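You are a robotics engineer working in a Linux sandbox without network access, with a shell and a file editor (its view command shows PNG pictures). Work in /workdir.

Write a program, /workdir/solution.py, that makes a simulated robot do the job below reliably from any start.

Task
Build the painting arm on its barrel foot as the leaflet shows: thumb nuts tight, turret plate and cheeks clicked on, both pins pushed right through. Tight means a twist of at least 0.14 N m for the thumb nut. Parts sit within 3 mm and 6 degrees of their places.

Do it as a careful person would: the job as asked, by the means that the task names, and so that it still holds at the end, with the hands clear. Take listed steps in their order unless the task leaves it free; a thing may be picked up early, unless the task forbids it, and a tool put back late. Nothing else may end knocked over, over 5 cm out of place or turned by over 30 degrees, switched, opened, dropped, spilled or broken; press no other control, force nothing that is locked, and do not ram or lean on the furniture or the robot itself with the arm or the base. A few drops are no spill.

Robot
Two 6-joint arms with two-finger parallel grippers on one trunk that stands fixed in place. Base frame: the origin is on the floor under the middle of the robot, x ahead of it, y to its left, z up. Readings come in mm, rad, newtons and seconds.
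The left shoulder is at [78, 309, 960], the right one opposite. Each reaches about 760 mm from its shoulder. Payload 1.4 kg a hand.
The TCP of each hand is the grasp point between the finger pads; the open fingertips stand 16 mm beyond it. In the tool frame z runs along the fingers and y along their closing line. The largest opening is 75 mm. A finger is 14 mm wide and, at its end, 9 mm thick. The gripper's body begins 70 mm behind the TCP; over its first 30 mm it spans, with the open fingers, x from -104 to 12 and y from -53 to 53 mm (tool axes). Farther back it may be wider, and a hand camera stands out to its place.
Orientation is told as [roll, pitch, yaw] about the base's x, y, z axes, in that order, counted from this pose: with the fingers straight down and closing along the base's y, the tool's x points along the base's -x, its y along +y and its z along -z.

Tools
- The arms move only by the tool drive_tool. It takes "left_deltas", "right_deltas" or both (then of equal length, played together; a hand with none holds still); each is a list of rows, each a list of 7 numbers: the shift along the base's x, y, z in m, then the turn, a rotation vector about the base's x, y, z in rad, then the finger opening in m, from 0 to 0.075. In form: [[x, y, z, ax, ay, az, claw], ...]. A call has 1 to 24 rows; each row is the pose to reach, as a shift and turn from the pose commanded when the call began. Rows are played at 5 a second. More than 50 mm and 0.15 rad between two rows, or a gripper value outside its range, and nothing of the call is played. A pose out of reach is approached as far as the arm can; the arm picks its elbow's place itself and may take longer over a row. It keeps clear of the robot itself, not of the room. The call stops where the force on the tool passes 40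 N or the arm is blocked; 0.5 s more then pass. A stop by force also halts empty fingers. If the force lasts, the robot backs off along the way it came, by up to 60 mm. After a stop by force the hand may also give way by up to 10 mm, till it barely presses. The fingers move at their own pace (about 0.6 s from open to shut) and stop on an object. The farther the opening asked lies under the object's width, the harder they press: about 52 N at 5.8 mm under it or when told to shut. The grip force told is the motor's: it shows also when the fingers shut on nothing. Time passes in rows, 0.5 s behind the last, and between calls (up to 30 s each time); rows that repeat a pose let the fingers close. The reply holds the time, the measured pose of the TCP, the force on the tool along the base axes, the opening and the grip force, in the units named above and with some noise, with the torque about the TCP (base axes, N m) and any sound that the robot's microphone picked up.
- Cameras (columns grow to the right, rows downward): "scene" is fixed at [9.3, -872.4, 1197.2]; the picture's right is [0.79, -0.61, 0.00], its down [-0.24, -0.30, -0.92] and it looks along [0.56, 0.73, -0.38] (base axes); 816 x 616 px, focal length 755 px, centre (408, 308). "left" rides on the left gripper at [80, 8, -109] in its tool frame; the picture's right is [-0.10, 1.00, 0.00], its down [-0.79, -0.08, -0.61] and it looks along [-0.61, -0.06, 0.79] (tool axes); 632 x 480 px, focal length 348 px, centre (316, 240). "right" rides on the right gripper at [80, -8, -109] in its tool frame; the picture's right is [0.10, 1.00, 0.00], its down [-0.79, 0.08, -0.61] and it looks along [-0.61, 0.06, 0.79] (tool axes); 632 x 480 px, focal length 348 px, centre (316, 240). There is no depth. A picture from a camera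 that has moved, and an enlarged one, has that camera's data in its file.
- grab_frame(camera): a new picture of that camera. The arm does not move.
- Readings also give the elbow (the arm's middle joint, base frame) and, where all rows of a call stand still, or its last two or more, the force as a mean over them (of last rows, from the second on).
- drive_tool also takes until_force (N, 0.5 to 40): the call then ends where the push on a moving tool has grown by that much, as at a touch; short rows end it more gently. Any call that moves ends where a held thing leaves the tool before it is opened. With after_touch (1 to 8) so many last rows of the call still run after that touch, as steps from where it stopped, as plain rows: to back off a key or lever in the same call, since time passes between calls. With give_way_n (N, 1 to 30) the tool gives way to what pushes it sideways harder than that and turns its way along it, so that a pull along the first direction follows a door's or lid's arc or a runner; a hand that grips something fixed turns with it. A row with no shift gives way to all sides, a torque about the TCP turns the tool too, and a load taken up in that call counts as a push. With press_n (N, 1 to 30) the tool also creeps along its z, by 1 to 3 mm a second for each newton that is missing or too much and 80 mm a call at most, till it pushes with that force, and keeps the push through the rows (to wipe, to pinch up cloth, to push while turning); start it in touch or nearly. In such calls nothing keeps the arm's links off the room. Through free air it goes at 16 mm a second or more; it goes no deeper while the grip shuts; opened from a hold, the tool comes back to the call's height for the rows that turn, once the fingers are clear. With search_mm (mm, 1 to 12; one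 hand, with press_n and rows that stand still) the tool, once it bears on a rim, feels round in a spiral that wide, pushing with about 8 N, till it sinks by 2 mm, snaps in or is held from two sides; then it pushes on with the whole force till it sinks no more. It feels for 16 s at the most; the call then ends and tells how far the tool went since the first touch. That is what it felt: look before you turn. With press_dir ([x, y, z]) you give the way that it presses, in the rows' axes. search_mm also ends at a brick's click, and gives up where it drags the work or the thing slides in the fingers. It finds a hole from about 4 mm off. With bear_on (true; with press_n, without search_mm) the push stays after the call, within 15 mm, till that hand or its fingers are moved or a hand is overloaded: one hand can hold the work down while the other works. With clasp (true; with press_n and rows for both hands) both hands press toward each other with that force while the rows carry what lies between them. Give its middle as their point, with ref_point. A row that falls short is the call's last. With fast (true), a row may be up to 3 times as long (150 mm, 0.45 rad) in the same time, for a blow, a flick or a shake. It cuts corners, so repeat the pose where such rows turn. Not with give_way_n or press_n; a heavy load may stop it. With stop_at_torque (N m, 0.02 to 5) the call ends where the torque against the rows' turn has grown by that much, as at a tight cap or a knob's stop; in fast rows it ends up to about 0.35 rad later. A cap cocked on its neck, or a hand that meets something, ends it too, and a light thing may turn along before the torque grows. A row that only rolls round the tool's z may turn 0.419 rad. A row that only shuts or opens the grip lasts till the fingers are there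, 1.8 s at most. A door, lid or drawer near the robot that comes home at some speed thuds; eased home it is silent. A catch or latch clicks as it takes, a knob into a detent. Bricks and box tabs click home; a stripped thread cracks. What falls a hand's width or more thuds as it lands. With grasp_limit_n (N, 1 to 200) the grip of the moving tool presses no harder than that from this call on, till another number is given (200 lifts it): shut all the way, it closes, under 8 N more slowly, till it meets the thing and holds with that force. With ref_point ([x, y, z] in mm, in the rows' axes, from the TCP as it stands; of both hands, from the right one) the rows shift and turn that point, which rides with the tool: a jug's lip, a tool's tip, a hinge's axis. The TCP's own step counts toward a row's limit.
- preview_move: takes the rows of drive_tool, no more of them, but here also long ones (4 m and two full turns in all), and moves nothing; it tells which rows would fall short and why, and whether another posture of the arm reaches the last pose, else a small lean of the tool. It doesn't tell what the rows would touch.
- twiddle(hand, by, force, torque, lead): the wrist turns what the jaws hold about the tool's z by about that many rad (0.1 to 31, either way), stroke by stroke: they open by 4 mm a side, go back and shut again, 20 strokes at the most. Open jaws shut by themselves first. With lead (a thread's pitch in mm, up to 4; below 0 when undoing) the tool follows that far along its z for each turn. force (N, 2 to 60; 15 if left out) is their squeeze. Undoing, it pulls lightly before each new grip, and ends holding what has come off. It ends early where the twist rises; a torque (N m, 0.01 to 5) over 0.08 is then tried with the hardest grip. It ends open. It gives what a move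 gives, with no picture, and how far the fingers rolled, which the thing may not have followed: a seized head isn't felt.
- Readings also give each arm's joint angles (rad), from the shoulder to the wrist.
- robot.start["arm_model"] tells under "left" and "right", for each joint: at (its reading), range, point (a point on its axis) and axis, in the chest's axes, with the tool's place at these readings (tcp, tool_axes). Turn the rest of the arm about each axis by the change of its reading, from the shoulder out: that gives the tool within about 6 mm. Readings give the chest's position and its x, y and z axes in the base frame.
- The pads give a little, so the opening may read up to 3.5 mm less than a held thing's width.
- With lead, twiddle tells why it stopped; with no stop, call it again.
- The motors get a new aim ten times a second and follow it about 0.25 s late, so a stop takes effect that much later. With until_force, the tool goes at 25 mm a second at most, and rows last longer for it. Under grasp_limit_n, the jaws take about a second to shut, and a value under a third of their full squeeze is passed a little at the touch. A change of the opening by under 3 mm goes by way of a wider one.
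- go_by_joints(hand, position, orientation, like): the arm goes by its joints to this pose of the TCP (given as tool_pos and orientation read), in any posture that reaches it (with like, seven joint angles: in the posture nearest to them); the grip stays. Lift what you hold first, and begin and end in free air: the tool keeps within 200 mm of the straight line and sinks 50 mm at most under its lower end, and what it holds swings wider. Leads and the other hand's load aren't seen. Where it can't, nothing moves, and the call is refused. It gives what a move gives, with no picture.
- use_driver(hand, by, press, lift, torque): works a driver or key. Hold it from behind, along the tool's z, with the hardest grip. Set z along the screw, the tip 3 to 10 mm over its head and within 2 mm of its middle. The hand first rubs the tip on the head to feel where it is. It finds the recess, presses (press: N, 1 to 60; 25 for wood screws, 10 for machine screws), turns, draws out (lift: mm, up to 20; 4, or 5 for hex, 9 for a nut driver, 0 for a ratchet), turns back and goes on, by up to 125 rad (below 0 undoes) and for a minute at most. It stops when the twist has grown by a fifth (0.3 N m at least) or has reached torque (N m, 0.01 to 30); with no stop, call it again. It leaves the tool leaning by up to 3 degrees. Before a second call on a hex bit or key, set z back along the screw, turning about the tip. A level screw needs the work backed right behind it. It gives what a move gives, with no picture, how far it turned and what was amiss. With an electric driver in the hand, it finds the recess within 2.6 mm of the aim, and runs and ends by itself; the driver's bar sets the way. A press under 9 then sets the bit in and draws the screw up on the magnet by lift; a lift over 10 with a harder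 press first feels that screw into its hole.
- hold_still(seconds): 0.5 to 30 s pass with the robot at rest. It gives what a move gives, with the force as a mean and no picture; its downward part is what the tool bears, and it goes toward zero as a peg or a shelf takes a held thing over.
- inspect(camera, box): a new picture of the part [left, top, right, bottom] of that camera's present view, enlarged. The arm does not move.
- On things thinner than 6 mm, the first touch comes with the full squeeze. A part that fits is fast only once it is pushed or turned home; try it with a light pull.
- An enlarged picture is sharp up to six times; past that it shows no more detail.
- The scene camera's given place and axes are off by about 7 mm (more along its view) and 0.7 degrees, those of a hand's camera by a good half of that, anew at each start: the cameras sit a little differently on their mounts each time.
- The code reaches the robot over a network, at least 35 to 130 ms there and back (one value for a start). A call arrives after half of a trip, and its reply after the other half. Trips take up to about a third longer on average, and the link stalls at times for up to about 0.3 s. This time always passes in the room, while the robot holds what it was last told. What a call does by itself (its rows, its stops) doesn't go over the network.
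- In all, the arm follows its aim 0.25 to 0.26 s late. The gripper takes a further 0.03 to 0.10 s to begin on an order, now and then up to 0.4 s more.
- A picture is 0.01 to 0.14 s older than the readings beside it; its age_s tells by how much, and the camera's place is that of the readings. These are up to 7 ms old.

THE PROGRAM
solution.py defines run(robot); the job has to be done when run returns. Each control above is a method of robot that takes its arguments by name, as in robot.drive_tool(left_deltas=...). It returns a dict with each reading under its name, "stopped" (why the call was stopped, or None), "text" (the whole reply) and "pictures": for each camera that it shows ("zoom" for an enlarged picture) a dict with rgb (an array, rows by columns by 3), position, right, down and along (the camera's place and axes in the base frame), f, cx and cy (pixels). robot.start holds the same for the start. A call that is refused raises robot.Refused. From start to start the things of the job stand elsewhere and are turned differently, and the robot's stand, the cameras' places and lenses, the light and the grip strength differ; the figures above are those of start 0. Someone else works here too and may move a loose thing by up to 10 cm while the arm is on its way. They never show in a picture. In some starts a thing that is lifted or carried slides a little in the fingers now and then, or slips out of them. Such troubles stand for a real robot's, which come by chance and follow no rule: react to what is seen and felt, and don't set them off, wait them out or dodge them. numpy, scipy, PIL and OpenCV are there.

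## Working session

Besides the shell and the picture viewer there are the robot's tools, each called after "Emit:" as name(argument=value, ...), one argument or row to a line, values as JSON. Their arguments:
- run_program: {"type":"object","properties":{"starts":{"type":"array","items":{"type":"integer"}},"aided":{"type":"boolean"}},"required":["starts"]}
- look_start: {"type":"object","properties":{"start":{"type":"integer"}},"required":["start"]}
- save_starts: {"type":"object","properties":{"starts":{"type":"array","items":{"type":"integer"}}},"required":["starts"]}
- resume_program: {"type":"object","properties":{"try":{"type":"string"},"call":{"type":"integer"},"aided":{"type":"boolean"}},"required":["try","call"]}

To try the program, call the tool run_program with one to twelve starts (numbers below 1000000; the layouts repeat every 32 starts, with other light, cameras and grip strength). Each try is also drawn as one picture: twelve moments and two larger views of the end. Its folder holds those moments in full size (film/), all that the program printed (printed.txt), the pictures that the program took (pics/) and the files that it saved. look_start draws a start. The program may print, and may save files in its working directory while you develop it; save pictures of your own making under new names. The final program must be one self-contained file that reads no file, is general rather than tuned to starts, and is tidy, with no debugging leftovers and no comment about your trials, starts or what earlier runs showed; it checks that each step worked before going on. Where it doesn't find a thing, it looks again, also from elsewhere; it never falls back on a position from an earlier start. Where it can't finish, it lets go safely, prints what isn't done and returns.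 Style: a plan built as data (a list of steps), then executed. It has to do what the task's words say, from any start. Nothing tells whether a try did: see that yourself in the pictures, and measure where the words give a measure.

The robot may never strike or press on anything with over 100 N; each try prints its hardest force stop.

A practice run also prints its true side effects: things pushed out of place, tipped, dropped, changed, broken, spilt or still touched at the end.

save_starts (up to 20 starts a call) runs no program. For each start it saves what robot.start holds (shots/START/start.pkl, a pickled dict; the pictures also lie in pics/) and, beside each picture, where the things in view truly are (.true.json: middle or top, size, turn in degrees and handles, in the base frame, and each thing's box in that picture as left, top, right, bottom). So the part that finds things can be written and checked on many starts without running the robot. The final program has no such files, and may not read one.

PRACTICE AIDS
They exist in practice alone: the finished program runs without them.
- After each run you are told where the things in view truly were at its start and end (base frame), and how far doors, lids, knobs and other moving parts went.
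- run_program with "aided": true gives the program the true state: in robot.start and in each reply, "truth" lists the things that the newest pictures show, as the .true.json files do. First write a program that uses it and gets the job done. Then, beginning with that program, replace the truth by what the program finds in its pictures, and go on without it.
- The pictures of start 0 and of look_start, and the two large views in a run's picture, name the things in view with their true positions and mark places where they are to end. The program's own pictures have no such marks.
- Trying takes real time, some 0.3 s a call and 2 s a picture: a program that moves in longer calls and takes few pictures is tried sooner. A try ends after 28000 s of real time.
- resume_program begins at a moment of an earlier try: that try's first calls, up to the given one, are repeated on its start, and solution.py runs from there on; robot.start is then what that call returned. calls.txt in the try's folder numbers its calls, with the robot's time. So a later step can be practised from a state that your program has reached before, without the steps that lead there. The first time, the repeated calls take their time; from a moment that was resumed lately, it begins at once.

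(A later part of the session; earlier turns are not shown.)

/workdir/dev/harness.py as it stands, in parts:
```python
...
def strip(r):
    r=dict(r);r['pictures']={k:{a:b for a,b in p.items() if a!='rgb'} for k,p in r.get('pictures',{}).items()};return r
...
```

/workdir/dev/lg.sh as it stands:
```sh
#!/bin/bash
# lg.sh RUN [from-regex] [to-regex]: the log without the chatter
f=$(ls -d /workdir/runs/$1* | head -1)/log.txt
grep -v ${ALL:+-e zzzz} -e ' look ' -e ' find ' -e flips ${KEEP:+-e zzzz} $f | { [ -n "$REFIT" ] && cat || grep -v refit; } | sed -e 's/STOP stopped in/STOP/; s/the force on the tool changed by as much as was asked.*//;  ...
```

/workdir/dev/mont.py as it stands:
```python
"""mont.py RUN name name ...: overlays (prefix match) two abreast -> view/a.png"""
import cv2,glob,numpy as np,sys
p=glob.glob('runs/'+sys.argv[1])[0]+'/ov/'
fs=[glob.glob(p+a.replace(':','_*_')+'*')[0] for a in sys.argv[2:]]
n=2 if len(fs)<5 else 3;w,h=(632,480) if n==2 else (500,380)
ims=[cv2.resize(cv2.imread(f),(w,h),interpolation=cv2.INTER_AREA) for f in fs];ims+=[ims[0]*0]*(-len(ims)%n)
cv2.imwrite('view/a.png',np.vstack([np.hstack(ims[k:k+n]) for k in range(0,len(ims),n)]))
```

```bash
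cd /workdir && cat src/30_vision.py | sed -n 60,229p
```

```text
    @property
    def eye(self):
        return self.T[:3, 3]

    def depth(self, points):
        return (np.asarray(points) - self.eye) @ self.T[:3, 2]

    def pixel(self, points):
        c = (np.asarray(points, float) - self.eye) @ self.T[:3, :3]
        return self.middle + self.f * c[..., :2] / np.maximum(c[..., 2:], 1.0)

    def ray(self, uv):
        xy = (np.asarray(uv, float) - self.middle) / self.f
        return unit(np.concatenate([xy, np.ones_like(xy[..., :1])], -1) @ self.T[:3, :3].T)

    def on_level(self, uv, z=0.0):
        d = self.ray(uv)
        return self.eye + d * ((z - self.eye[2]) / np.minimum(d[..., 2:], -1e-3))

    def shows(self, points, border=3):
        uv = self.pixel(points)
        return (self.depth(points) > 20) & (uv > border).all(-1) & (uv < self.size - border).all(-1)

    def slopes(self, points, normals, pivot):
        """How many pixels the points move along the normals for each part of a small shift and turn."""
        c = (points - self.eye) @ self.T[:3, :3]
        g = np.c_[normals, -(normals * c[:, :2]).sum(1) / c[:, 2]] * (self.f / c[:, 2:]) @ self.T[:3, :3].T
        return np.c_[g, np.cross(points - pivot, g)]

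    def obstacles(self, bodies, centre, radius):
        """What may hide a ball from this view: pieces of the bodies and of the robot."""
        return before(placed(bodies) + placed(self.blockers, 0.7), self.eye, centre, radius)

    def outline(self, shape, T, obstacles, most=350):
        """The shape's edge points that this view shows: (points, tangents, weights)."""
        to_eye = unit(put(inv(T), self.eye) - shape.points)
        a, b = (to_eye * shape.n1).sum(1), (to_eye * shape.n2).sum(1)
        facing = np.where(shape.smooth, a * b < 0, np.maximum(a, b) > 0.08)
        facing &= np.abs((to_eye * shape.tangents).sum(1)) < 0.96
        index = np.flatnonzero(facing & self.shows(put(T, shape.points), 5))
        index = index[::max(1, len(index) // (2 * most))]
        index = index[~hidden_by(placed([(shape, T)]) + obstacles, self.eye, put(T, shape.points[index]))]
        index = index[np.linspace(0, len(index) - 1, min(most, len(index))).astype(int)]
        weights = shape.weights[index] * np.where(a[index] * b[index] < 0, 1.0, 0.6)
        return put(T, shape.points[index]), shape.tangents[index] @ T[:3, :3].T, weights


class Probes:
    """Search lines across a model's projected lines, with the likely places of the true line on each."""

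    def __init__(self, view, points, tangents, weights, pivot, cov, ridge=False):
        uv = view.pixel(points)
        along = unit(view.pixel(points + 0.1 * tangents) - uv)
        self.normals = np.c_[-along[:, 1], along[:, 0]]
        self.J = view.slopes(points, self.normals, pivot)
        self.weights, self.uv, self.ridge = weights, uv, ridge
        doubt = np.sqrt(((self.J @ cov) * self.J).sum(1))
        self.reach = int(np.clip(2.6 * np.percentile(doubt, 80) + 4, 5, 60))
        across = np.arange(-self.reach, self.reach + 1.0)[:, None] * self.normals[:, None]
        if ridge:
            bases = view.pixel(points[:, None] + np.linspace(-7, 7, 9)[:, None] * tangents[:, None])
            grey = sample(view.lifted, bases[:, :, None] + across[:, None]).mean((1, 3))
            width = max(1.0, view.f / 650)
            strength = (ndimage.gaussian_filter1d(grey, 0.6 * width) - ndimage.gaussian_filter1d(grey, 2.0 * width)).clip(0)
            level, self.sharpness = strength / (strength + 0.35), 0.25 * width
        else:
            bases = uv[:, None] + np.array([-2.0, 0, 2])[:, None] * along[:, None]
            colour = sample(view.lifted, bases[:, :, None] + across[:, None])
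            strength = norm(np.gradient(colour.mean(1), axis=1), axis=-1)
            aslant = norm(colour[:, 2] - colour[:, 0], axis=-1) / 4
            clean = (strength - 1.3 * aslant - 0.5).clip(0)
            level, self.sharpness = clean / (clean + 4.0), 0.6
        before, after = np.roll(strength, 1, 1), np.roll(strength, -1, 1)
        peak = (strength >= before) & (strength > after)
        peak[:, [0, -1]] = False
        self.level = level * peak * np.sqrt(strength / (ndimage.maximum_filter1d(strength, 9, axis=1) + 1e-6))
        bend = np.minimum(before - 2 * strength + after, -1e-6)
        self.places = np.arange(-self.reach, self.reach + 1.0) + (0.5 * (before - after) / bend).clip(-0.5, 0.5)

    def field(self, blur):
        out = self.level.copy()
        for k in range(1, min(int(2 * blur) + 1, self.reach)):
            fall = np.exp(-0.5 * (k / blur) ** 2)
            out[:, k:] = np.maximum(out[:, k:], fall * self.level[:, :-k])
            out[:, :-k] = np.maximum(out[:, :-k], fall * self.level[:, k:])
        return (out - 0.7 * out.mean(1, keepdims=True)) * self.weights[:, None]

    def scores(self, steps, blur):
        index = np.rint(steps @ self.J.T + self.reach).astype(np.int32).clip(0, 2 * self.reach)
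        return self.field(blur).ravel()[index + np.arange(len(self.J)) * (2 * self.reach + 1)].sum(1)

    def nearest(self, step, blur):
        """For each line, the offset of its best match and that match's worth."""
        miss = self.places - (self.J @ step)[:, None]
        worth = self.level / (1 + (miss / blur) ** 2) ** 2
        rows, best = np.arange(len(worth)), worth.argmax(1)
        return self.places[rows, best], worth[rows, best]


class Fit:
    """A fitted pose, its covariance about the pivot, and how well the pictures bear it out (0 to 1)."""

    def __init__(self, T, cov, score=0.0, support=0.0, probes=()):
        self.T, self.cov, self.score, self.support, self.probes = T, cov, score, support, probes

    def doubt(self):
        """The largest deviation in mm and in degrees."""
        return (np.sqrt(np.linalg.eigvalsh(self.cov[:3, :3])[-1]),
                np.sqrt(np.linalg.eigvalsh(self.cov[3:, 3:])[-1]) / DEG)


def search(probes, offset, prior, cov):
    """The step that best lays the model's lines on the pictures', by narrowing random search."""
    total = sum(p.weights.sum() for p in probes)
    J = np.vstack([p.J for p in probes])
    best, cloud = np.zeros(6), cov
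    for count in (1500, 500, 300, 300):
        pixels = np.sqrt(((J @ cloud) * J).sum(1).mean())
        if pixels < 0.8:
            break
        steps = best + RANDOM.standard_normal((count, 6)) @ np.linalg.cholesky(cloud).T
        steps[0] = best
        away = steps + offset
        score = sum(p.scores(steps, max(1.0, pixels / 3)) for p in probes) / total
        order = np.argsort(0.006 * ((away @ prior) * away).sum(1) - score)
        best = steps[order[0]]
        leaders = steps[order[:20]] - best
        cloud = 0.3 * leaders.T @ leaders / 20 + 0.03 * cloud
    return best


def fit_pose(make_probes, T0, cov, pivot, rounds=3):
    """Fits a pose to pictures. The pivot (own frame) is the point that the prior covariance refers to."""
    prior = np.linalg.inv(cov)
    T, doubt, fit = T0, cov, Fit(T0, cov)
    for k in range(rounds):
        probes = make_probes(T, put(T, pivot), doubt)
        if sum(len(p.J) for p in probes) < 12:
            return Fit(T0, cov)
        offset = gap(T0 @ pose(pivot), T @ pose(pivot))
        step = search(probes, offset, prior, doubt) if k < rounds - 1 else np.zeros(6)
        for blur in (3.0, 2.0, 1.5, 1.2, 1.2):
            H, g, support = prior.copy(), -prior @ offset, 0.0
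            for p in probes:
                target, worth = p.nearest(step, blur * (0.7 if p.ridge else 1))
                w = worth * p.weights / p.sharpness ** 2 / 4
                H += (p.J * w[:, None]).T @ p.J
                g += p.J.T @ (w * target)
                support += worth @ p.weights
            step = np.linalg.solve(H, g)
        T = nudged(T, step, put(T, pivot))
        fit = Fit(T, np.linalg.inv(H), support / sum(p.weights.sum() for p in probes), support, probes)
        fit.step = step
        doubt = fit.cov + doubt * (0.15 if k < rounds - 2 else 0.01)
    return fit


def sights_of(views, bodies, centre, radius):
    return [(view, view.obstacles(bodies, centre, radius)) for view in views]


def fit_shape(shape, T0, cov, sights, rounds=3, most=300):
    """Fits a shape's pose to (view, obstacles) pairs. The covariance is taken about the shape's centre."""
    def make_probes(T, about, doubt):
        outlines = [(view, view.outline(shape, T, obstacles, most)) for view, obstacles in sights]
        return [Probes(view, *lines, about, doubt) for view, lines in outlines if len(lines[0]) > 3]

    return fit_pose(make_probes, T0, cov, shape.centre, rounds)
```

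```bash
cd /workdir && python dev/mont.py 029_start135 0193:0 1868:0 1894:0 1938:0 1963:0 2003:1
```

```text
(no output)
```

View /workdir/view/a.png

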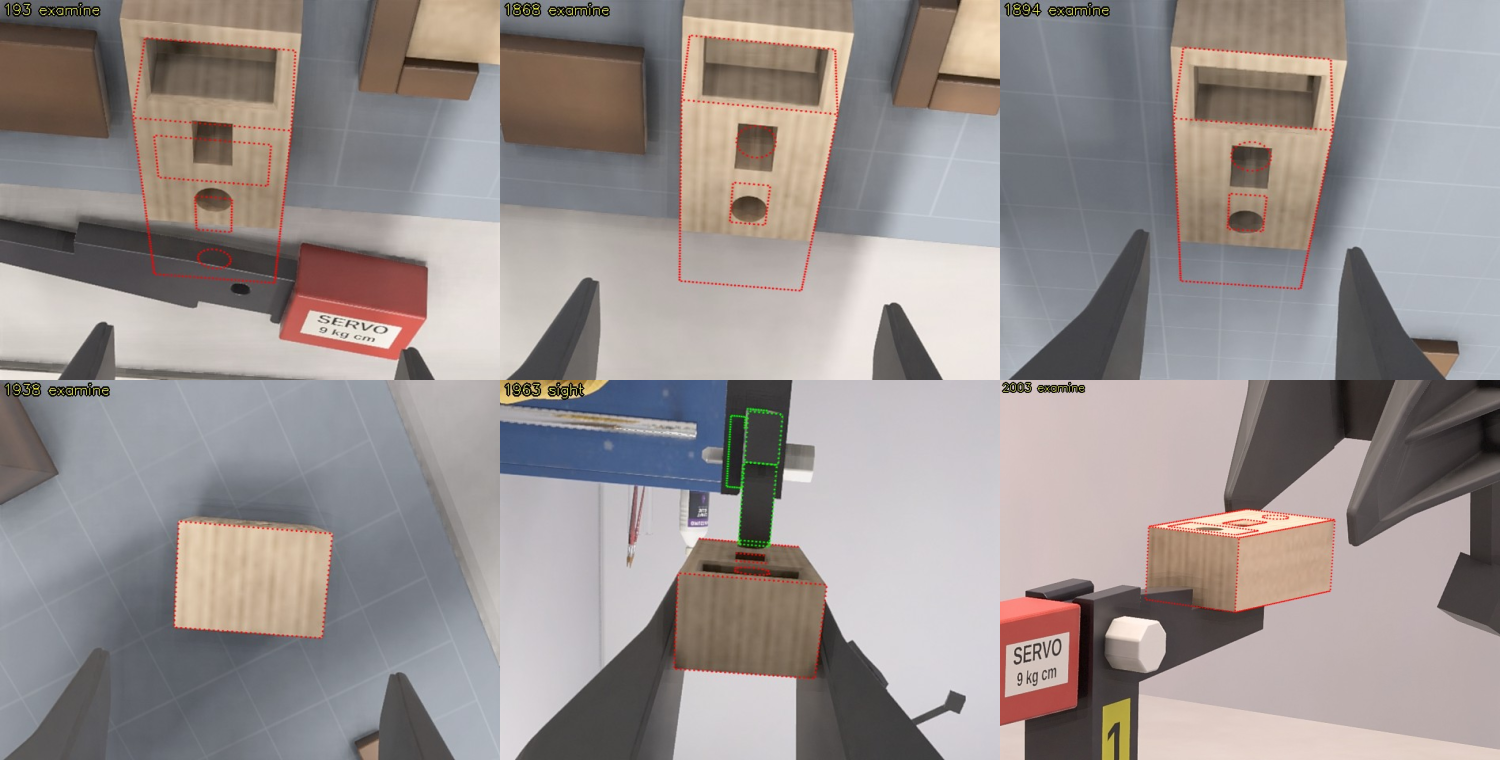

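```bash
cd /workdir && sed -n '/^def colour_match/,$p' src/45_find.py | grep -v '^$' | head -170
```

```text
def colour_match(kind, T, sights):
    """How well the views bear out the part's colours at that pose, from 0 to 1."""
    def share(points, *colours):
        return np.mean([np.max([sample(coloured(view, c), view.pixel(put(T, points))) for c in colours], 0)
                        for view, _ in sights])
    if kind.colour == "red":
        return np.sqrt(share(kind.tinted, "red") * share(kind.untinted, "dark", "red"))
    return max(share(kind.tinted, kind.colour), 0.5 * (kind.colour == "white"))
def clearest(views, bodies, spot, radius, count=4):
    """The views that show the ball round the spot best, one for each standpoint, as (view, obstacles)."""
    around, ranked, chosen = np.r_[np.eye(3), -np.eye(3)[:2]], [], []
    for view in views:
        if view.shows(spot + 6 * around, 5).all():
            obstacles = view.obstacles(bodies, spot, radius)
            shown = 1 - hidden_by(obstacles, view.eye, spot + 9 * around + 4 * EZ).mean()
            whole = view.shows(spot + 0.7 * radius * around).all()
            if shown > 0.3:
                ranked.append((norm(view.eye - spot) / view.f / shown ** 2 * (1 if whole else 2), view, obstacles))
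    for _, view, obstacles in sorted(ranked, key=lambda entry: entry[0]):
        if all(norm(view.eye - other.eye) > 30 for other, _ in chosen):
            chosen.append((view, obstacles))
    return chosen[:count]
def recognise(kind, spot, views, bodies, hints=()):
    """The best fit of a part of this kind whose coloured middle is near the spot; None if there is none."""
    ground, guesses = Room(bodies), []
    sights = clearest(views, bodies, spot, norm(kind.shape.hull - kind.tinted.mean(0), axis=1).max() + 5)
    for ways in filter(None, (ways_to_lie(kind, rest, spot, ground) for rest, _ in kind.rests if sights)):
        matches = vec(*[colour_match(kind, T, sights) for T, _ in ways])
        matches *= (matches > 0.2) * (0.2 + overlaps(kind, [T for T, _ in ways], spot, sights))
        guesses += [(matches[k] * 0.97 ** rank, *ways[k]) for rank, k in enumerate(np.argsort(-matches)[:8])]
    guesses.sort(key=lambda guess: -guess[0])
    guesses = [(T, tipped) for match, T, tipped in guesses[:18] if match > 0.4 * guesses[0][0]]
    for T in hints if sights else ():
        guesses += [(T, False), (T, True), laid(kind, T, ground, TIPS)]
    fits = [judged(kind, T, tipped, 3.5, sights, ground, 60) for T, tipped in guesses]
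    fits = [judged(kind, fit.T, fit.tipped, 1.5, sights, ground, 200) for fit in sorted(fits, key=lambda f: -f.score)[:3]]
    best = max(fits, key=lambda fit: fit.score, default=None)
    return best and (right_way_round(kind, best, sights, ground) if best.score > 0.15 else best)
def judged(kind, T, tipped, doubt, sights, ground, most):
    """A fit whose score takes in the colours, and whether the part would lie so."""
    fit = fit_shape(kind.shape, T, lying_doubt(doubt, 3 * doubt, tipped), sights, most=most)
    sunk = np.abs(ground.headroom(put(fit.T, kind.shape.cover(5)), 0).min() + MARGINS[0]) if tipped else 0
    fit.evidence = fit.support * (1 - 0.2 / max(fit.score, 0.01))
    fit.score *= (0.6 + 0.4 * colour_match(kind, fit.T, sights)) * fit.support / (fit.support + 20)
    fit.tipped, fit.score = tipped, fit.score - 0.01 * min(sunk, 8)
    return fit
def right_way_round(kind, fit, sights, ground):
    """Of the half turns that give the part much the same outline, the one that the most edges bear out."""
    fits = [judged(kind, fit.T @ flip, fit.tipped, 1.2, sights, ground, 2000) for flip in kind.flips]
    log("flips", [(f.score, f.evidence) for f in fits])  # DEV
    return max(fits, key=lambda f: f.evidence)
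```

```bash
cd /workdir && cat > dev/t_sc.py <<'E'
import glob,re,collections,numpy as np
S=collections.defaultdict(list)
for f in sorted(glob.glob('runs/02[5-9]*/log.txt')):
    armed=False
    for l in open(f):
        w=l.split()
        if len(w)>2 and w[1]=='plan': armed=True
        if len(w)>2 and w[1]=='refit' and armed:
            sc=[float(x) for x in re.findall(r'\((\-?\d\.\d\d) \[',l)]
            S[w[2]].append((max(sc),f[5:17].replace('_start',':').strip('/lo'),w[0]));armed=False
for k,v in S.items():
    v.sort();print('%-12s n=%d med %.2f'%(k,len(v),np.median([x[0] for x in v])),' '.join('%.2f(%s@%s)'%x for x in v[:4]))
E
python dev/t_sc.py
```

```text
SPACER       n=49 med 0.58 0.45(029:135@358) 0.46(027:5@368) 0.47(027:6@113) 0.47(029:133@325)
BATTERY      n=28 med 0.60 0.51(029:131@151) 0.54(027:3@309) 0.56(029:134@89) 0.57(029:130@64)
SERVO        n=26 med 0.48 0.42(027:14@169) 0.42(029:137@108) 0.43(029:135@263) 0.43(029:143@125)
BRIDGE       n=21 med 0.71 0.60(029:128@490) 0.64(027:44@397) 0.64(027:6@465) 0.64(027:6@526)
NUT          n=45 med 0.48 0.40(029:135@680) 0.42(029:137@335) 0.42(029:139@316) 0.44(027:4@591)
RING         n=20 med 0.55 0.49(029:135@1057) 0.49(029:136@797) 0.50(027:3@1171) 0.50(027:5@857)
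TURRET       n=35 med 0.66 0.12(027:3@92) 0.18(027:6@1427) 0.23(027:6@1276) 0.24(028:6@102)
CHEEK        n=36 med 0.59 0.27(027:8@968) 0.52(029:139@814) 0.54(029:135@1242) 0.54(029:141@957)
LINK         n=18 med 0.69 0.57(029:128@1227) 0.58(029:134@1881) 0.60(029:134@1478) 0.66(027:14@1126)
SHOULDER_PIN n=27 med 0.49 0.37(029:136@1530) 0.39(029:136@1408) 0.40(029:128@1282) 0.40(029:141@1098)
FOREARM      n=34 med 0.59 0.49(027:8@2133) 0.52(027:44@1364) 0.52(029:130@1184) 0.53(027:8@1772)
ELBOW_PIN    n=16 med 0.47 0.40(029:135@1777) 0.43(029:137@1176) 0.43(029:139@1102) 0.44(027:44@1477)
BLOCK        n=39 med 0.60 0.04(029:141@83) 0.25(029:135@193) 0.30(029:135@1902) 0.38(029:135@1868)
WRIST_SERVO  n=24 med 0.50 0.40(029:128@1760) 0.42(029:128@1796) 0.44(029:141@1465) 0.45(029:135@2012)
BRUSH        n=19 med 0.53 0.38(029:141@1510) 0.41(029:130@1502) 0.46(029:139@1416) 0.47(027:14@1653)
```

```bash
cd /workdir && W=130 dev/lg.sh 029_start128 'CHECKPOINT brush' 'CHECKPOINT insp' | grep -v -e creep -e 'ran up' -e 'at grasp' | head -56; echo; W=130 dev/lg.sh 029_start141 'CHECKPOINT brush' 'CHECKPOINT insp' | grep -v -e creep -e 'ran up' -e 'at grasp' | head -50
```

```text
1842 CHECKPOINT brush cpu 313
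1842 plan fit right 1.53 13 13 None [-84.3 -308.8 90.4|18.3 139.0 -6.7]
1851 closed 13 11.10 [-0.8 -1.1 0.0|0.0 0.3 -0.1] [-0.4 -0.2 1.0]
1856 lifted 11.30 [-1.5 -0.2 -0.2|-0.1 1.5 0.0]
1862 MISS [1.2 -1.6 -77.9|0.8 0.5 1.1] [4.4 0.2 1.7]
1871 MISS [-0.6 0.4 -72.7|-0.2 0.1 -0.6] [3.3 0.8 1.7]
1882 MISS [-0.7 -2.5 -73.2|-0.3 -0.0 -1.3] [2.3 0.9 1.3]
1893 MISS [0.4 -0.6 -72.9|-0.1 -0.1 1.0] [2.6 0.7 1.1]
1901 pushed [-6.3 2.6 -61.2|0.6 1.3 0.5] [1.0 -0.3 5.3]
1904 MISS [-5.2 0.4 -66.6|4.5 3.0 1.2] [1.0 -0.3 5.3]
1905 felt 0 [-4.0 0.9 -68.9|0.1 0.9 0.4] [-2.9 -0.6 -0.4]
1907 pushed [-5.9 0.6 -65.9|0.3 1.2 0.4] [1.4 -0.4 5.3]
1912 MISS [-5.3 5.2 -67.4|1.5 2.0 -2.8] [1.4 -0.2 5.0]
1924 MISS [1.4 -0.2 -71.7|-0.0 0.1 -4.2] [2.6 0.9 1.1]
1933 MISS [-0.5 0.6 -71.6|0.1 0.2 1.1] [2.8 0.8 1.3]
1942 MISS [0.6 -0.3 -72.5|-0.2 -0.1 5.6] [0.9 0.2 0.3]
1942 TROUBLE brush the move would leave the arm's reach
1955 put down [-1.4 -1.1 1.0|-0.1 -0.2 -0.1] [-2.9 -0.6 0.1]
1962 LOST BRUSH [-14.5 -204.8 70.9|3.3 -0.1 6.1]
1962 TROUBLE clearing the part is not where it should be
1979 FOUND BRUSH [31.2 -259.6 6.6|93.6 -46.0 97.3]
1979 plan put down right 8.50 13 13 [-124.0 11.5 6.4|-67.2 -67.2 -70.6] [35.4 -265.0 19.5|70.6 143.0 -14.2]
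1990 closed 13 11.50 [-1.0 0.3 -0.3|-0.1 0.1 0.2] [0.4 0.1 1.4]
1995 lifted 11.50 [-1.2 0.1 1.2|0.3 1.4 0.5]
2006 put down [-0.3 0.4 0.3|-0.2 0.0 0.1] [-2.3 -0.4 4.2]
2013 plan fit right 2.53 13 13 None [-124.9 26.6 20.2|123.5 -123.2 8.2]
2024 closed 13 11.60 [-0.5 1.1 -0.0|-0.0 -0.1 0.2] [0.5 0.5 -0.0]
2029 lifted 11.60 [-0.5 0.1 0.0|-0.1 1.3 -0.5]
2038 MISS [1.7 0.5 -79.5|0.2 -1.1 -0.5] [0.6 0.1 0.4]
2049 MISS [-0.7 -0.5 -71.7|-0.1 0.1 1.0] [-0.2 -0.4 0.9]
2060 MISS [2.1 0.7 -71.7|0.2 -0.1 -0.5] [-0.5 -0.1 1.0]
2071 MISS [-0.5 -0.2 -71.8|0.1 0.3 -0.9] [0.3 -0.1 0.6]
2077 pushed [-5.1 -0.3 -64.4|-0.5 1.8 0.1] [-0.7 -0.8 3.1]
2082 MISS [-4.5 -0.7 -67.5|1.5 3.6 4.7] [-0.5 -0.9 2.9]
2083 felt 0 [-3.4 0.1 -69.2|-0.2 1.4 0.3] [-1.5 -0.5 1.1]
2086 pushed [-6.3 -0.7 -67.9|-0.4 2.1 0.3] [-0.9 -0.3 2.9]
2091 MISS [-6.9 0.3 -68.0|-0.2 1.3 6.1] [-0.1 -0.5 2.6]
2099 MISS [1.1 -0.4 -71.7|-0.7 -0.4 6.6] [0.2 0.2 0.7]
2106 MISS [-1.0 0.1 -71.7|0.4 0.0 -0.8] [-0.2 -0.0 0.9]
2113 MISS [-0.7 -0.4 -71.5|0.1 0.2 -1.7] [-0.1 -0.1 0.9]
2124 MISS [0.2 -0.5 -71.2|0.2 -0.2 0.4] [0.8 0.2 0.5]
2130 pushed [-5.2 -0.2 -64.7|-0.5 1.6 0.3] [-0.9 -0.3 2.8]
2135 MISS [-3.3 -0.5 -67.4|1.5 3.4 1.4] [-0.8 -0.2 2.5]
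2136 wiggled [-2.4 0.1 -7.8|-0.4 2.0 0.2] [-1.8 -0.5 1.5]
2136 felt 1 [-5.3 -0.4 -67.1|-0.4 2.0 0.2] [-1.8 -0.5 1.5]
2136 pushed [-5.3 -0.4 -67.1|-0.4 2.0 0.2] [-1.8 -0.5 1.5]
2141 MISS [-7.1 -0.1 -68.0|-0.0 2.5 -5.6] [-1.6 -0.4 1.2]
2151 MISS [1.0 0.2 -73.3|-0.2 -0.2 6.4] [-0.1 -0.1 1.1]
2162 MISS [0.3 1.5 -70.8|0.4 -0.1 -2.1] [0.2 0.2 1.1]
2173 MISS [-0.1 0.2 -73.0|0.0 0.2 -0.2] [-0.2 0.1 1.1]
2180 pushed [-5.8 -1.4 -64.3|-0.6 1.9 0.2] [-0.6 -0.8 3.4]
2185 MISS [-5.1 -1.5 -67.7|1.7 4.2 -1.3] [-0.5 -0.5 3.1]
2186 felt 2 [-2.8 0.3 -70.0|-0.3 1.1 0.3] [-2.5 -0.5 0.2]
2188 pushed [-4.6 0.8 -67.5|-0.4 1.5 0.4] [-0.5 0.0 2.6]
2193 MISS [-5.5 2.2 -68.1|0.1 1.5 -5.2] [-0.2 -0.4 2.7]
2201 MISS [-1.0 -0.3 -71.6|-0.4 -0.6 5.8] [-0.6 -0.6 1.0]

1503 CHECKPOINT brush cpu 250
1503 plan fit right 1.20 13 13 None [-83.5 -310.0 91.1|0.0 150.0 0.0]
1513 closed 13 11.20 [-0.3 0.3 -0.5|-0.2 0.2 0.2] [-1.2 0.2 0.9]
1518   >  {'until_force': 25} STOP row 8 (right hand): the held thing left the tool; the commanded pose is now the measured one 
1518 LOST BRUSH [-78.5 -310.2 145.9|0.5 -1.1 -0.8]
1518 TROUBLE brush the part slipped out of the fingers
1530 FOUND BRUSH [-79.9 -310.0 69.5|-1.2 -0.5 -1.4]
1530 plan fit right 1.28 13 13 None [-84.9 -312.1 91.0|-37.6 145.7 8.2]
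1540 closed 13 11.40 [-0.5 -0.6 -0.8|0.0 -0.0 -0.5] [-1.0 0.1 0.3]
1545 lifted 11.40 [-2.5 0.1 1.2|0.0 3.6 0.0]
1553 MISS [-0.8 -1.0 -79.7|-1.1 2.6 -0.1] [2.5 1.3 1.2]
1564 MISS [1.7 0.0 -71.4|-0.2 -0.2 -0.2] [2.4 1.4 1.4]
1575 MISS [0.8 -0.3 -71.6|-0.2 -0.2 -0.7] [2.2 1.3 1.0]
1586 MISS [-0.2 0.9 -72.1|-0.0 0.0 -1.2] [2.7 1.1 1.3]
1595 MISS [-0.4 0.7 -71.8|0.0 0.2 -3.1] [2.6 1.1 1.6]
1601 pushed [-3.4 0.7 -62.7|-0.1 0.8 0.4] [2.5 -0.1 4.8]
1606 MISS [-0.2 2.4 -67.9|3.3 1.2 2.3] [2.0 0.2 4.2]
1607 felt 0 [-3.2 0.1 -69.1|0.1 1.0 0.4] [2.0 -0.2 4.5]
1607 pushed [-3.2 0.1 -69.1|0.1 1.0 0.4] [2.0 -0.2 4.5]
1612 MISS [-0.9 2.3 -68.2|0.5 2.4 -6.8] [1.7 0.3 4.6]
1624 MISS [4.1 -0.2 -72.2|0.0 -0.1 1.7] [2.3 1.2 1.3]
1635 MISS [0.2 0.7 -71.5|0.2 -0.1 1.8] [2.5 1.2 1.1]
1640 pushed [-3.1 0.6 -63.3|-0.1 0.6 0.1] [2.3 0.6 4.6]
1645 MISS [-1.8 2.5 -68.3|3.6 1.6 -0.2] [1.9 0.2 4.2]
1647 wiggled [-2.4 0.1 -3.4|-0.3 1.0 -0.5] [0.0 0.1 2.2]
1647 felt 1 [-3.9 -0.4 -69.2|-0.3 1.0 -0.5] [0.0 0.1 2.2]
1648 pushed [-3.6 0.8 -67.5|-0.1 1.0 -0.3] [2.0 0.2 5.2]
1651 MISS [-3.5 1.2 -68.3|-0.1 1.4 3.5] [2.0 0.2 5.2]
1663 MISS [-0.2 -0.0 -70.8|-0.0 -0.6 6.1] [2.6 1.4 1.0]
1670 pushed [-3.9 2.0 -62.3|0.1 0.9 0.5] [2.3 0.2 5.0]
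1675 MISS [-1.9 2.7 -67.9|3.6 2.1 1.4] [1.8 0.4 4.6]
1676 felt 2 [-3.1 1.4 -67.3|0.2 0.9 0.2] [-1.4 -0.8 2.9]
1677 pushed [-4.2 1.9 -66.8|0.1 1.0 0.4] [0.9 -0.1 5.9]
1680 MISS [-3.1 3.8 -68.2|1.3 1.9 -0.7] [0.9 -0.1 5.9]
1690 MISS [0.3 -0.6 -71.7|0.1 -0.4 5.4] [2.3 1.0 0.9]
1697 pushed [-3.8 1.3 -61.6|-0.2 0.8 0.8] [0.6 -0.3 4.6]
1702 MISS [-1.9 1.5 -67.6|3.1 1.8 1.9] [0.5 -0.3 4.2]
1703 wiggled [-2.2 0.3 -5.2|-0.6 1.1 0.4] [-3.4 -2.0 2.0]
1703 felt 3 [-4.0 -0.6 -68.0|-0.6 1.1 0.4] [-3.4 -2.0 2.0]
1704 pushed [-3.6 -0.4 -66.8|-0.5 1.0 0.4] [0.2 -0.9 5.8]
1709 MISS [-3.1 2.4 -68.3|0.6 1.7 2.6] [-0.3 -1.3 6.1]
1721 MISS [-0.1 0.8 -70.7|0.5 -0.3 5.1] [2.5 1.0 1.4]
1728 MISS [-0.1 -0.2 -71.6|0.3 0.8 -6.0] [2.5 1.4 1.0]
1733 pushed [-2.2 0.7 -62.5|-0.2 0.4 -0.1] [2.8 0.3 4.5]
1738 MISS [-1.8 3.2 -68.3|3.4 0.9 2.9] [2.5 0.4 4.6]
1739 felt 4 [-4.2 2.3 -68.0|0.2 1.1 0.2] [1.5 -0.7 4.6]
1739 pushed [-4.2 2.3 -68.0|0.2 1.1 0.2] [1.5 -0.7 4.6]
1744 MISS [-2.9 3.2 -68.3|0.8 1.5 3.9] [1.6 -0.5 4.8]
1752 MISS [-0.3 0.1 -71.3|-0.2 -0.3 3.5] [2.6 0.9 1.1]
1757 pushed [-2.6 1.3 -62.5|0.3 0.8 0.9] [2.4 -0.1 5.1]
```

```bash
cd /workdir && python - <<'E'
import cv2,glob,numpy as np
fs=[glob.glob(f'runs/029_start{s}/ov/{n}_sight_{k}.jpg')[0] for s,n in((141,1595),(141,1606),(128,2071)) for k in (0,1)]
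ims=[cv2.resize(cv2.imread(f),(632,480),interpolation=cv2.INTER_AREA) for f in fs]
cv2.imwrite('view/a.png',np.vstack([np.hstack(ims[k::2]) for k in (0,1)]))
E
REFIT=1 W=200 dev/lg.sh 029_start141 '^1586' '^1606 MISS' | grep -E "refit|MISS" | cut -c1-200; grep -E "^(159[0-5]|206[6-9]|207[01]) look" runs/029_start141/log.txt runs/029_start128/log.txt
```

```text
1586 refit BLOCK ((0.64 [-0.0 0.1 0.0|-0.0 -0.0 -0.0]) (0.64 [-0.0 0.1 0.0|-0.0 -0.0 -0.0]) (0.64 [-0.0 0.1 0.0|-0.0 -0.0 -0.0])) 410.70 (0.05 0.13)
1586 refit BRUSH ((0.64 [-0.0 -0.1 0.2|-0.0 -0.1 1.4]) (0.64 [-0.0 -0.1 0.2|-0.1 -0.1 1.5]) (0.64 [-0.0 -0.1 0.2|-0.1 -0.1 1.5])) 351.31 (0.05 2.97)
1586 MISS [-0.2 0.9 -72.1|-0.0 0.0 -1.2] [2.7 1.1 1.3]
1595 refit BLOCK ((0.64 [-0.1 0.3 0.1|-0.0 -0.1 0.0]) (0.63 [-0.0 0.3 0.1|-0.0 -0.1 0.0]) (0.63 [-0.1 0.3 0.1|-0.1 -0.1 0.0])) 410.14 (0.05 0.13)
1595 refit BRUSH ((0.64 [0.1 -0.2 -0.1|-0.0 -0.1 2.8]) (0.64 [0.1 -0.2 -0.1|-0.0 -0.1 3.0]) (0.64 [0.1 -0.2 -0.1|-0.0 -0.1 3.0])) 345.57 (0.05 3.65)
1595 MISS [-0.4 0.7 -71.8|0.0 0.2 -3.1] [2.6 1.1 1.6]
1606 refit BLOCK ((0.08 [0.2 0.1 -0.1|-0.1 0.3 0.1]) (0.22 [2.3 2.2 -0.6|4.2 -0.7 1.8]) (0.53 [3.9 -2.2 -4.2|3.3 0.3 1.8])) 336.43 (0.05 0.15)
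1606 refit BRUSH ((0.66 [-0.3 -0.2 0.2|0.0 0.0 -0.0]) (0.66 [-0.3 -0.2 0.3|0.0 0.0 -0.1]) (0.66 [-0.3 -0.2 0.3|0.0 0.0 -0.1])) 335.61 (0.05 4.67)
1606 MISS [-0.2 2.4 -67.9|3.3 1.2 2.3] [2.0 0.2 4.2]
runs/029_start141/log.txt:1593 look right False 0.59 92.16 [0.5 -0.4 0.2|0.0 -0.0 0.0] 1.28
runs/029_start128/log.txt:1591 look right False 0.58 124.90 [0.7 -0.8 -0.5|-0.1 -0.0 -0.3] 1.10
runs/029_start128/log.txt:2069 look right True 0.00 0.00 [0.0 0.0 0.0|0.0 0.0 0.0] 1.42
```

View /workdir/view/a.png

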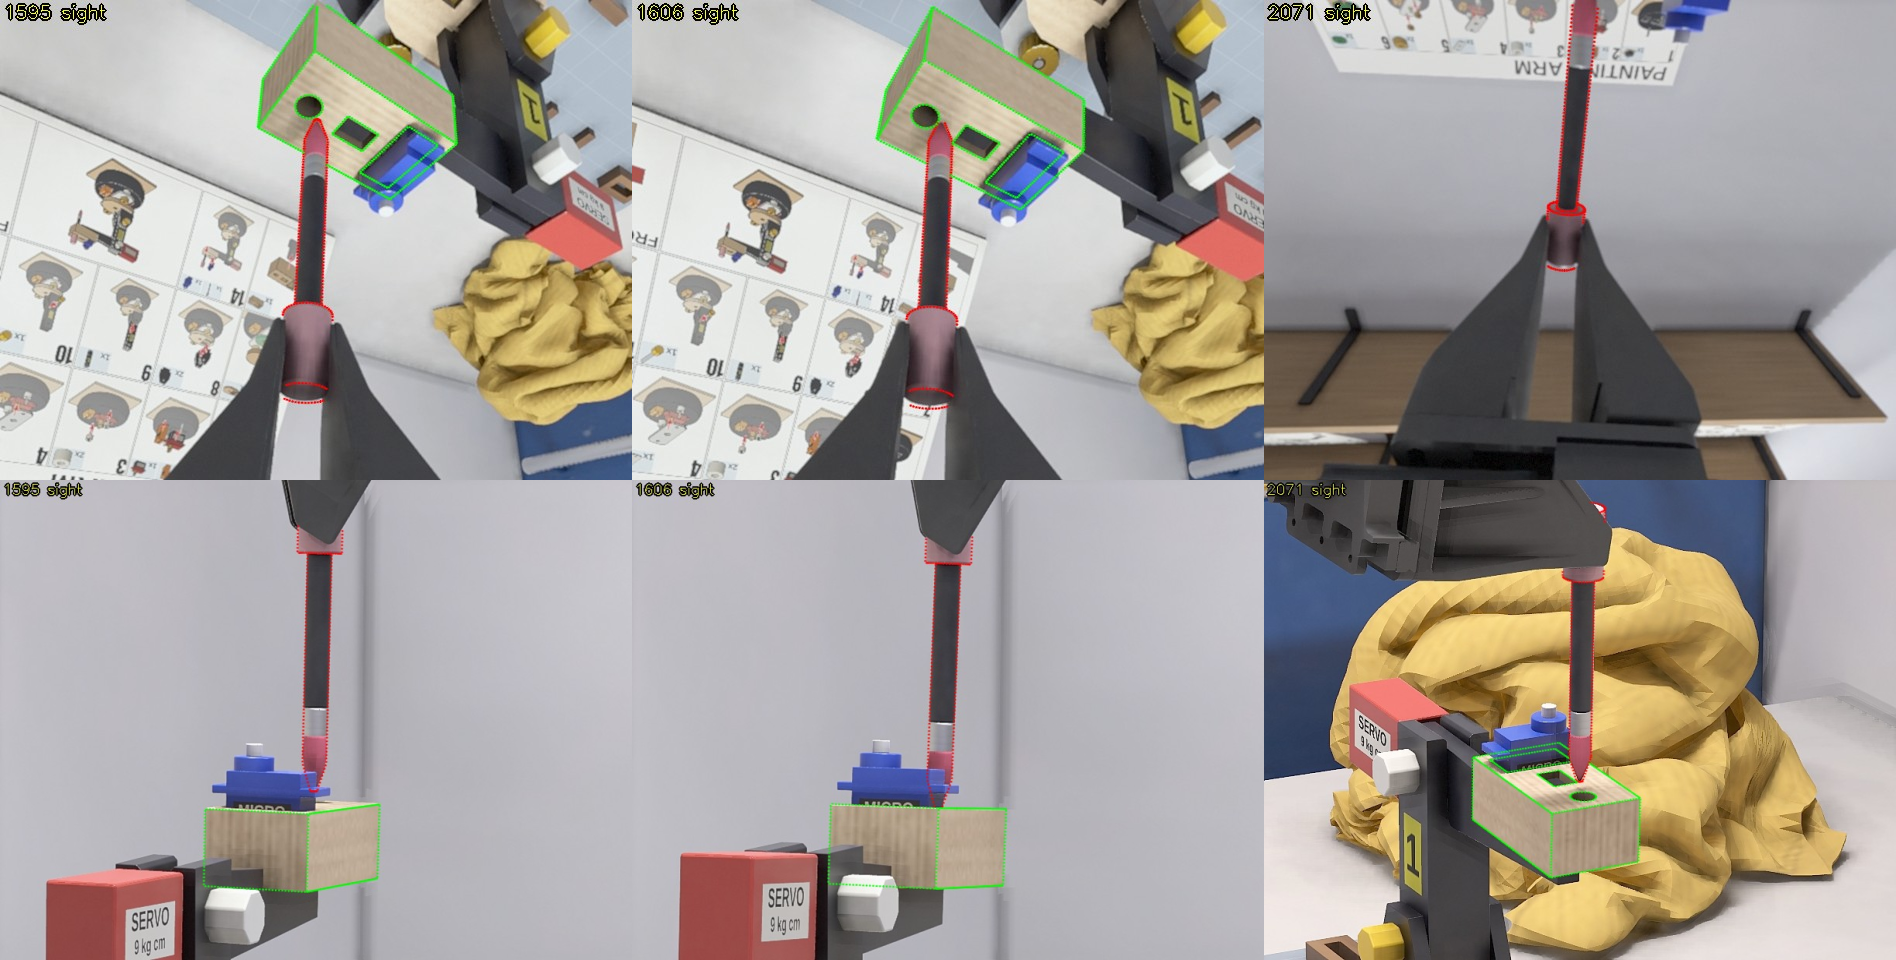

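```bash
cd /workdir && cat dev/ed.py && cat src/00_geom.py | grep -A4 -E "^def (aligning|nudged|gap|halfway|levered|spread|backed|shifted)" | head -70; python dev/mont.py 029_start131 0879:0 0889:0 0879:1 0889:1; sed -n 1,58p src/30_vision.py | grep -A22 "^class View"
```

```text
def sub(f,a,b,n=1):
    import glob;f=glob.glob('/workdir/src/'+f+'*')[0]
    s=open(f).read();assert s.count(a)==n,(f,a,s.count(a));open(f,'w').write(s.replace(a,b))
def between(f,a,z,b):
    """Replaces from the start of a up to the start of z (None: the end)."""
    import glob;f=glob.glob('/workdir/src/'+f+'*')[0]
    s=open(f).read();assert s.count(a)==1,(f,a,s.count(a));i=s.index(a);j=len(s) if z is None else s.index(z,i+1);open(f,'w').write(s[:i]+b+s[j:])
def shifted(T, shift):
    T = T.copy()
    T[..., :3, 3] += shift
    return T

--
def backed(T, distance):
    """Tool poses drawn back along their fingers."""
    return shifted(T, -distance * T[..., :3, 2])


def nudged(T, step, pivot=None):
    """T turned by step[3:] about the pivot (its own origin if none), then shifted by step[:3]."""
    pivot = T[:3, 3] if pivot is None else pivot
    R = rot(step[3:])
    return pose(pivot + R @ (T[:3, 3] - pivot) + step[:3], R @ T[:3, :3])
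--
def gap(A, B):
    """The shift and turn that lead from pose A to pose B."""
    return np.r_[B[:3, 3] - A[:3, 3], rotvec(B[:3, :3] @ A[:3, :3].T)]


def halfway(A, B):
    return nudged(A, gap(A, B) / 2)


def angle(a, b):
--
def aligning(a, b):
    """The least turn that brings direction a onto direction b."""
    return rot(unit(np.cross(a, b)) * angle(a, b))


def spread(shift, turn, R=None):
    """Covariance of a pose from its deviations in mm and degrees, along the axes R."""
    C = np.diag(np.r_[np.broadcast_to(shift, 3), np.broadcast_to(turn, 3) * DEG] ** 2)
    A = np.kron(np.eye(2), np.eye(3) if R is None else R)
    return A @ C @ A.T
--
def levered(cov, lever):
    """The covariance of a pose, taken about a point that lies so far from the one it refers to."""
    A = np.block([[np.eye(3), np.cross(np.eye(3), lever).T], [np.zeros((3, 3)), np.eye(3)]])
    return A @ cov @ A.T

class View:
    """A picture with its camera's pose, and the bodies that may stand in its way."""

    def __init__(self, picture, T, blockers=()):
        self.rgb, self.T, self.blockers = picture["rgb"], T, list(blockers)
        self.f, self.middle = picture["f"], vec(picture["cx"], picture["cy"])
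        self.size = vec(*self.rgb.shape[1::-1])
        self.cast = None

    @recent(4)
    def lifted(self):
        """The picture with its dark tones spread out."""
        return cv2.GaussianBlur(LIFT[self.rgb], (0, 0), 0.7)

    @recent(1)
    def tint(self):
        """Redness, blueness and brightness, as logarithms."""
        r, g, b = np.moveaxis(np.log(cv2.GaussianBlur(self.rgb.astype(np.float32), (0, 0), 1.2) + 4), 2, 0)
        return np.dstack([r - g, b - g, g])

    def colour_cast(self):
        """How far the commonest light tint where the mat should be is from the mat's own."""
        if self.cast is None:
```

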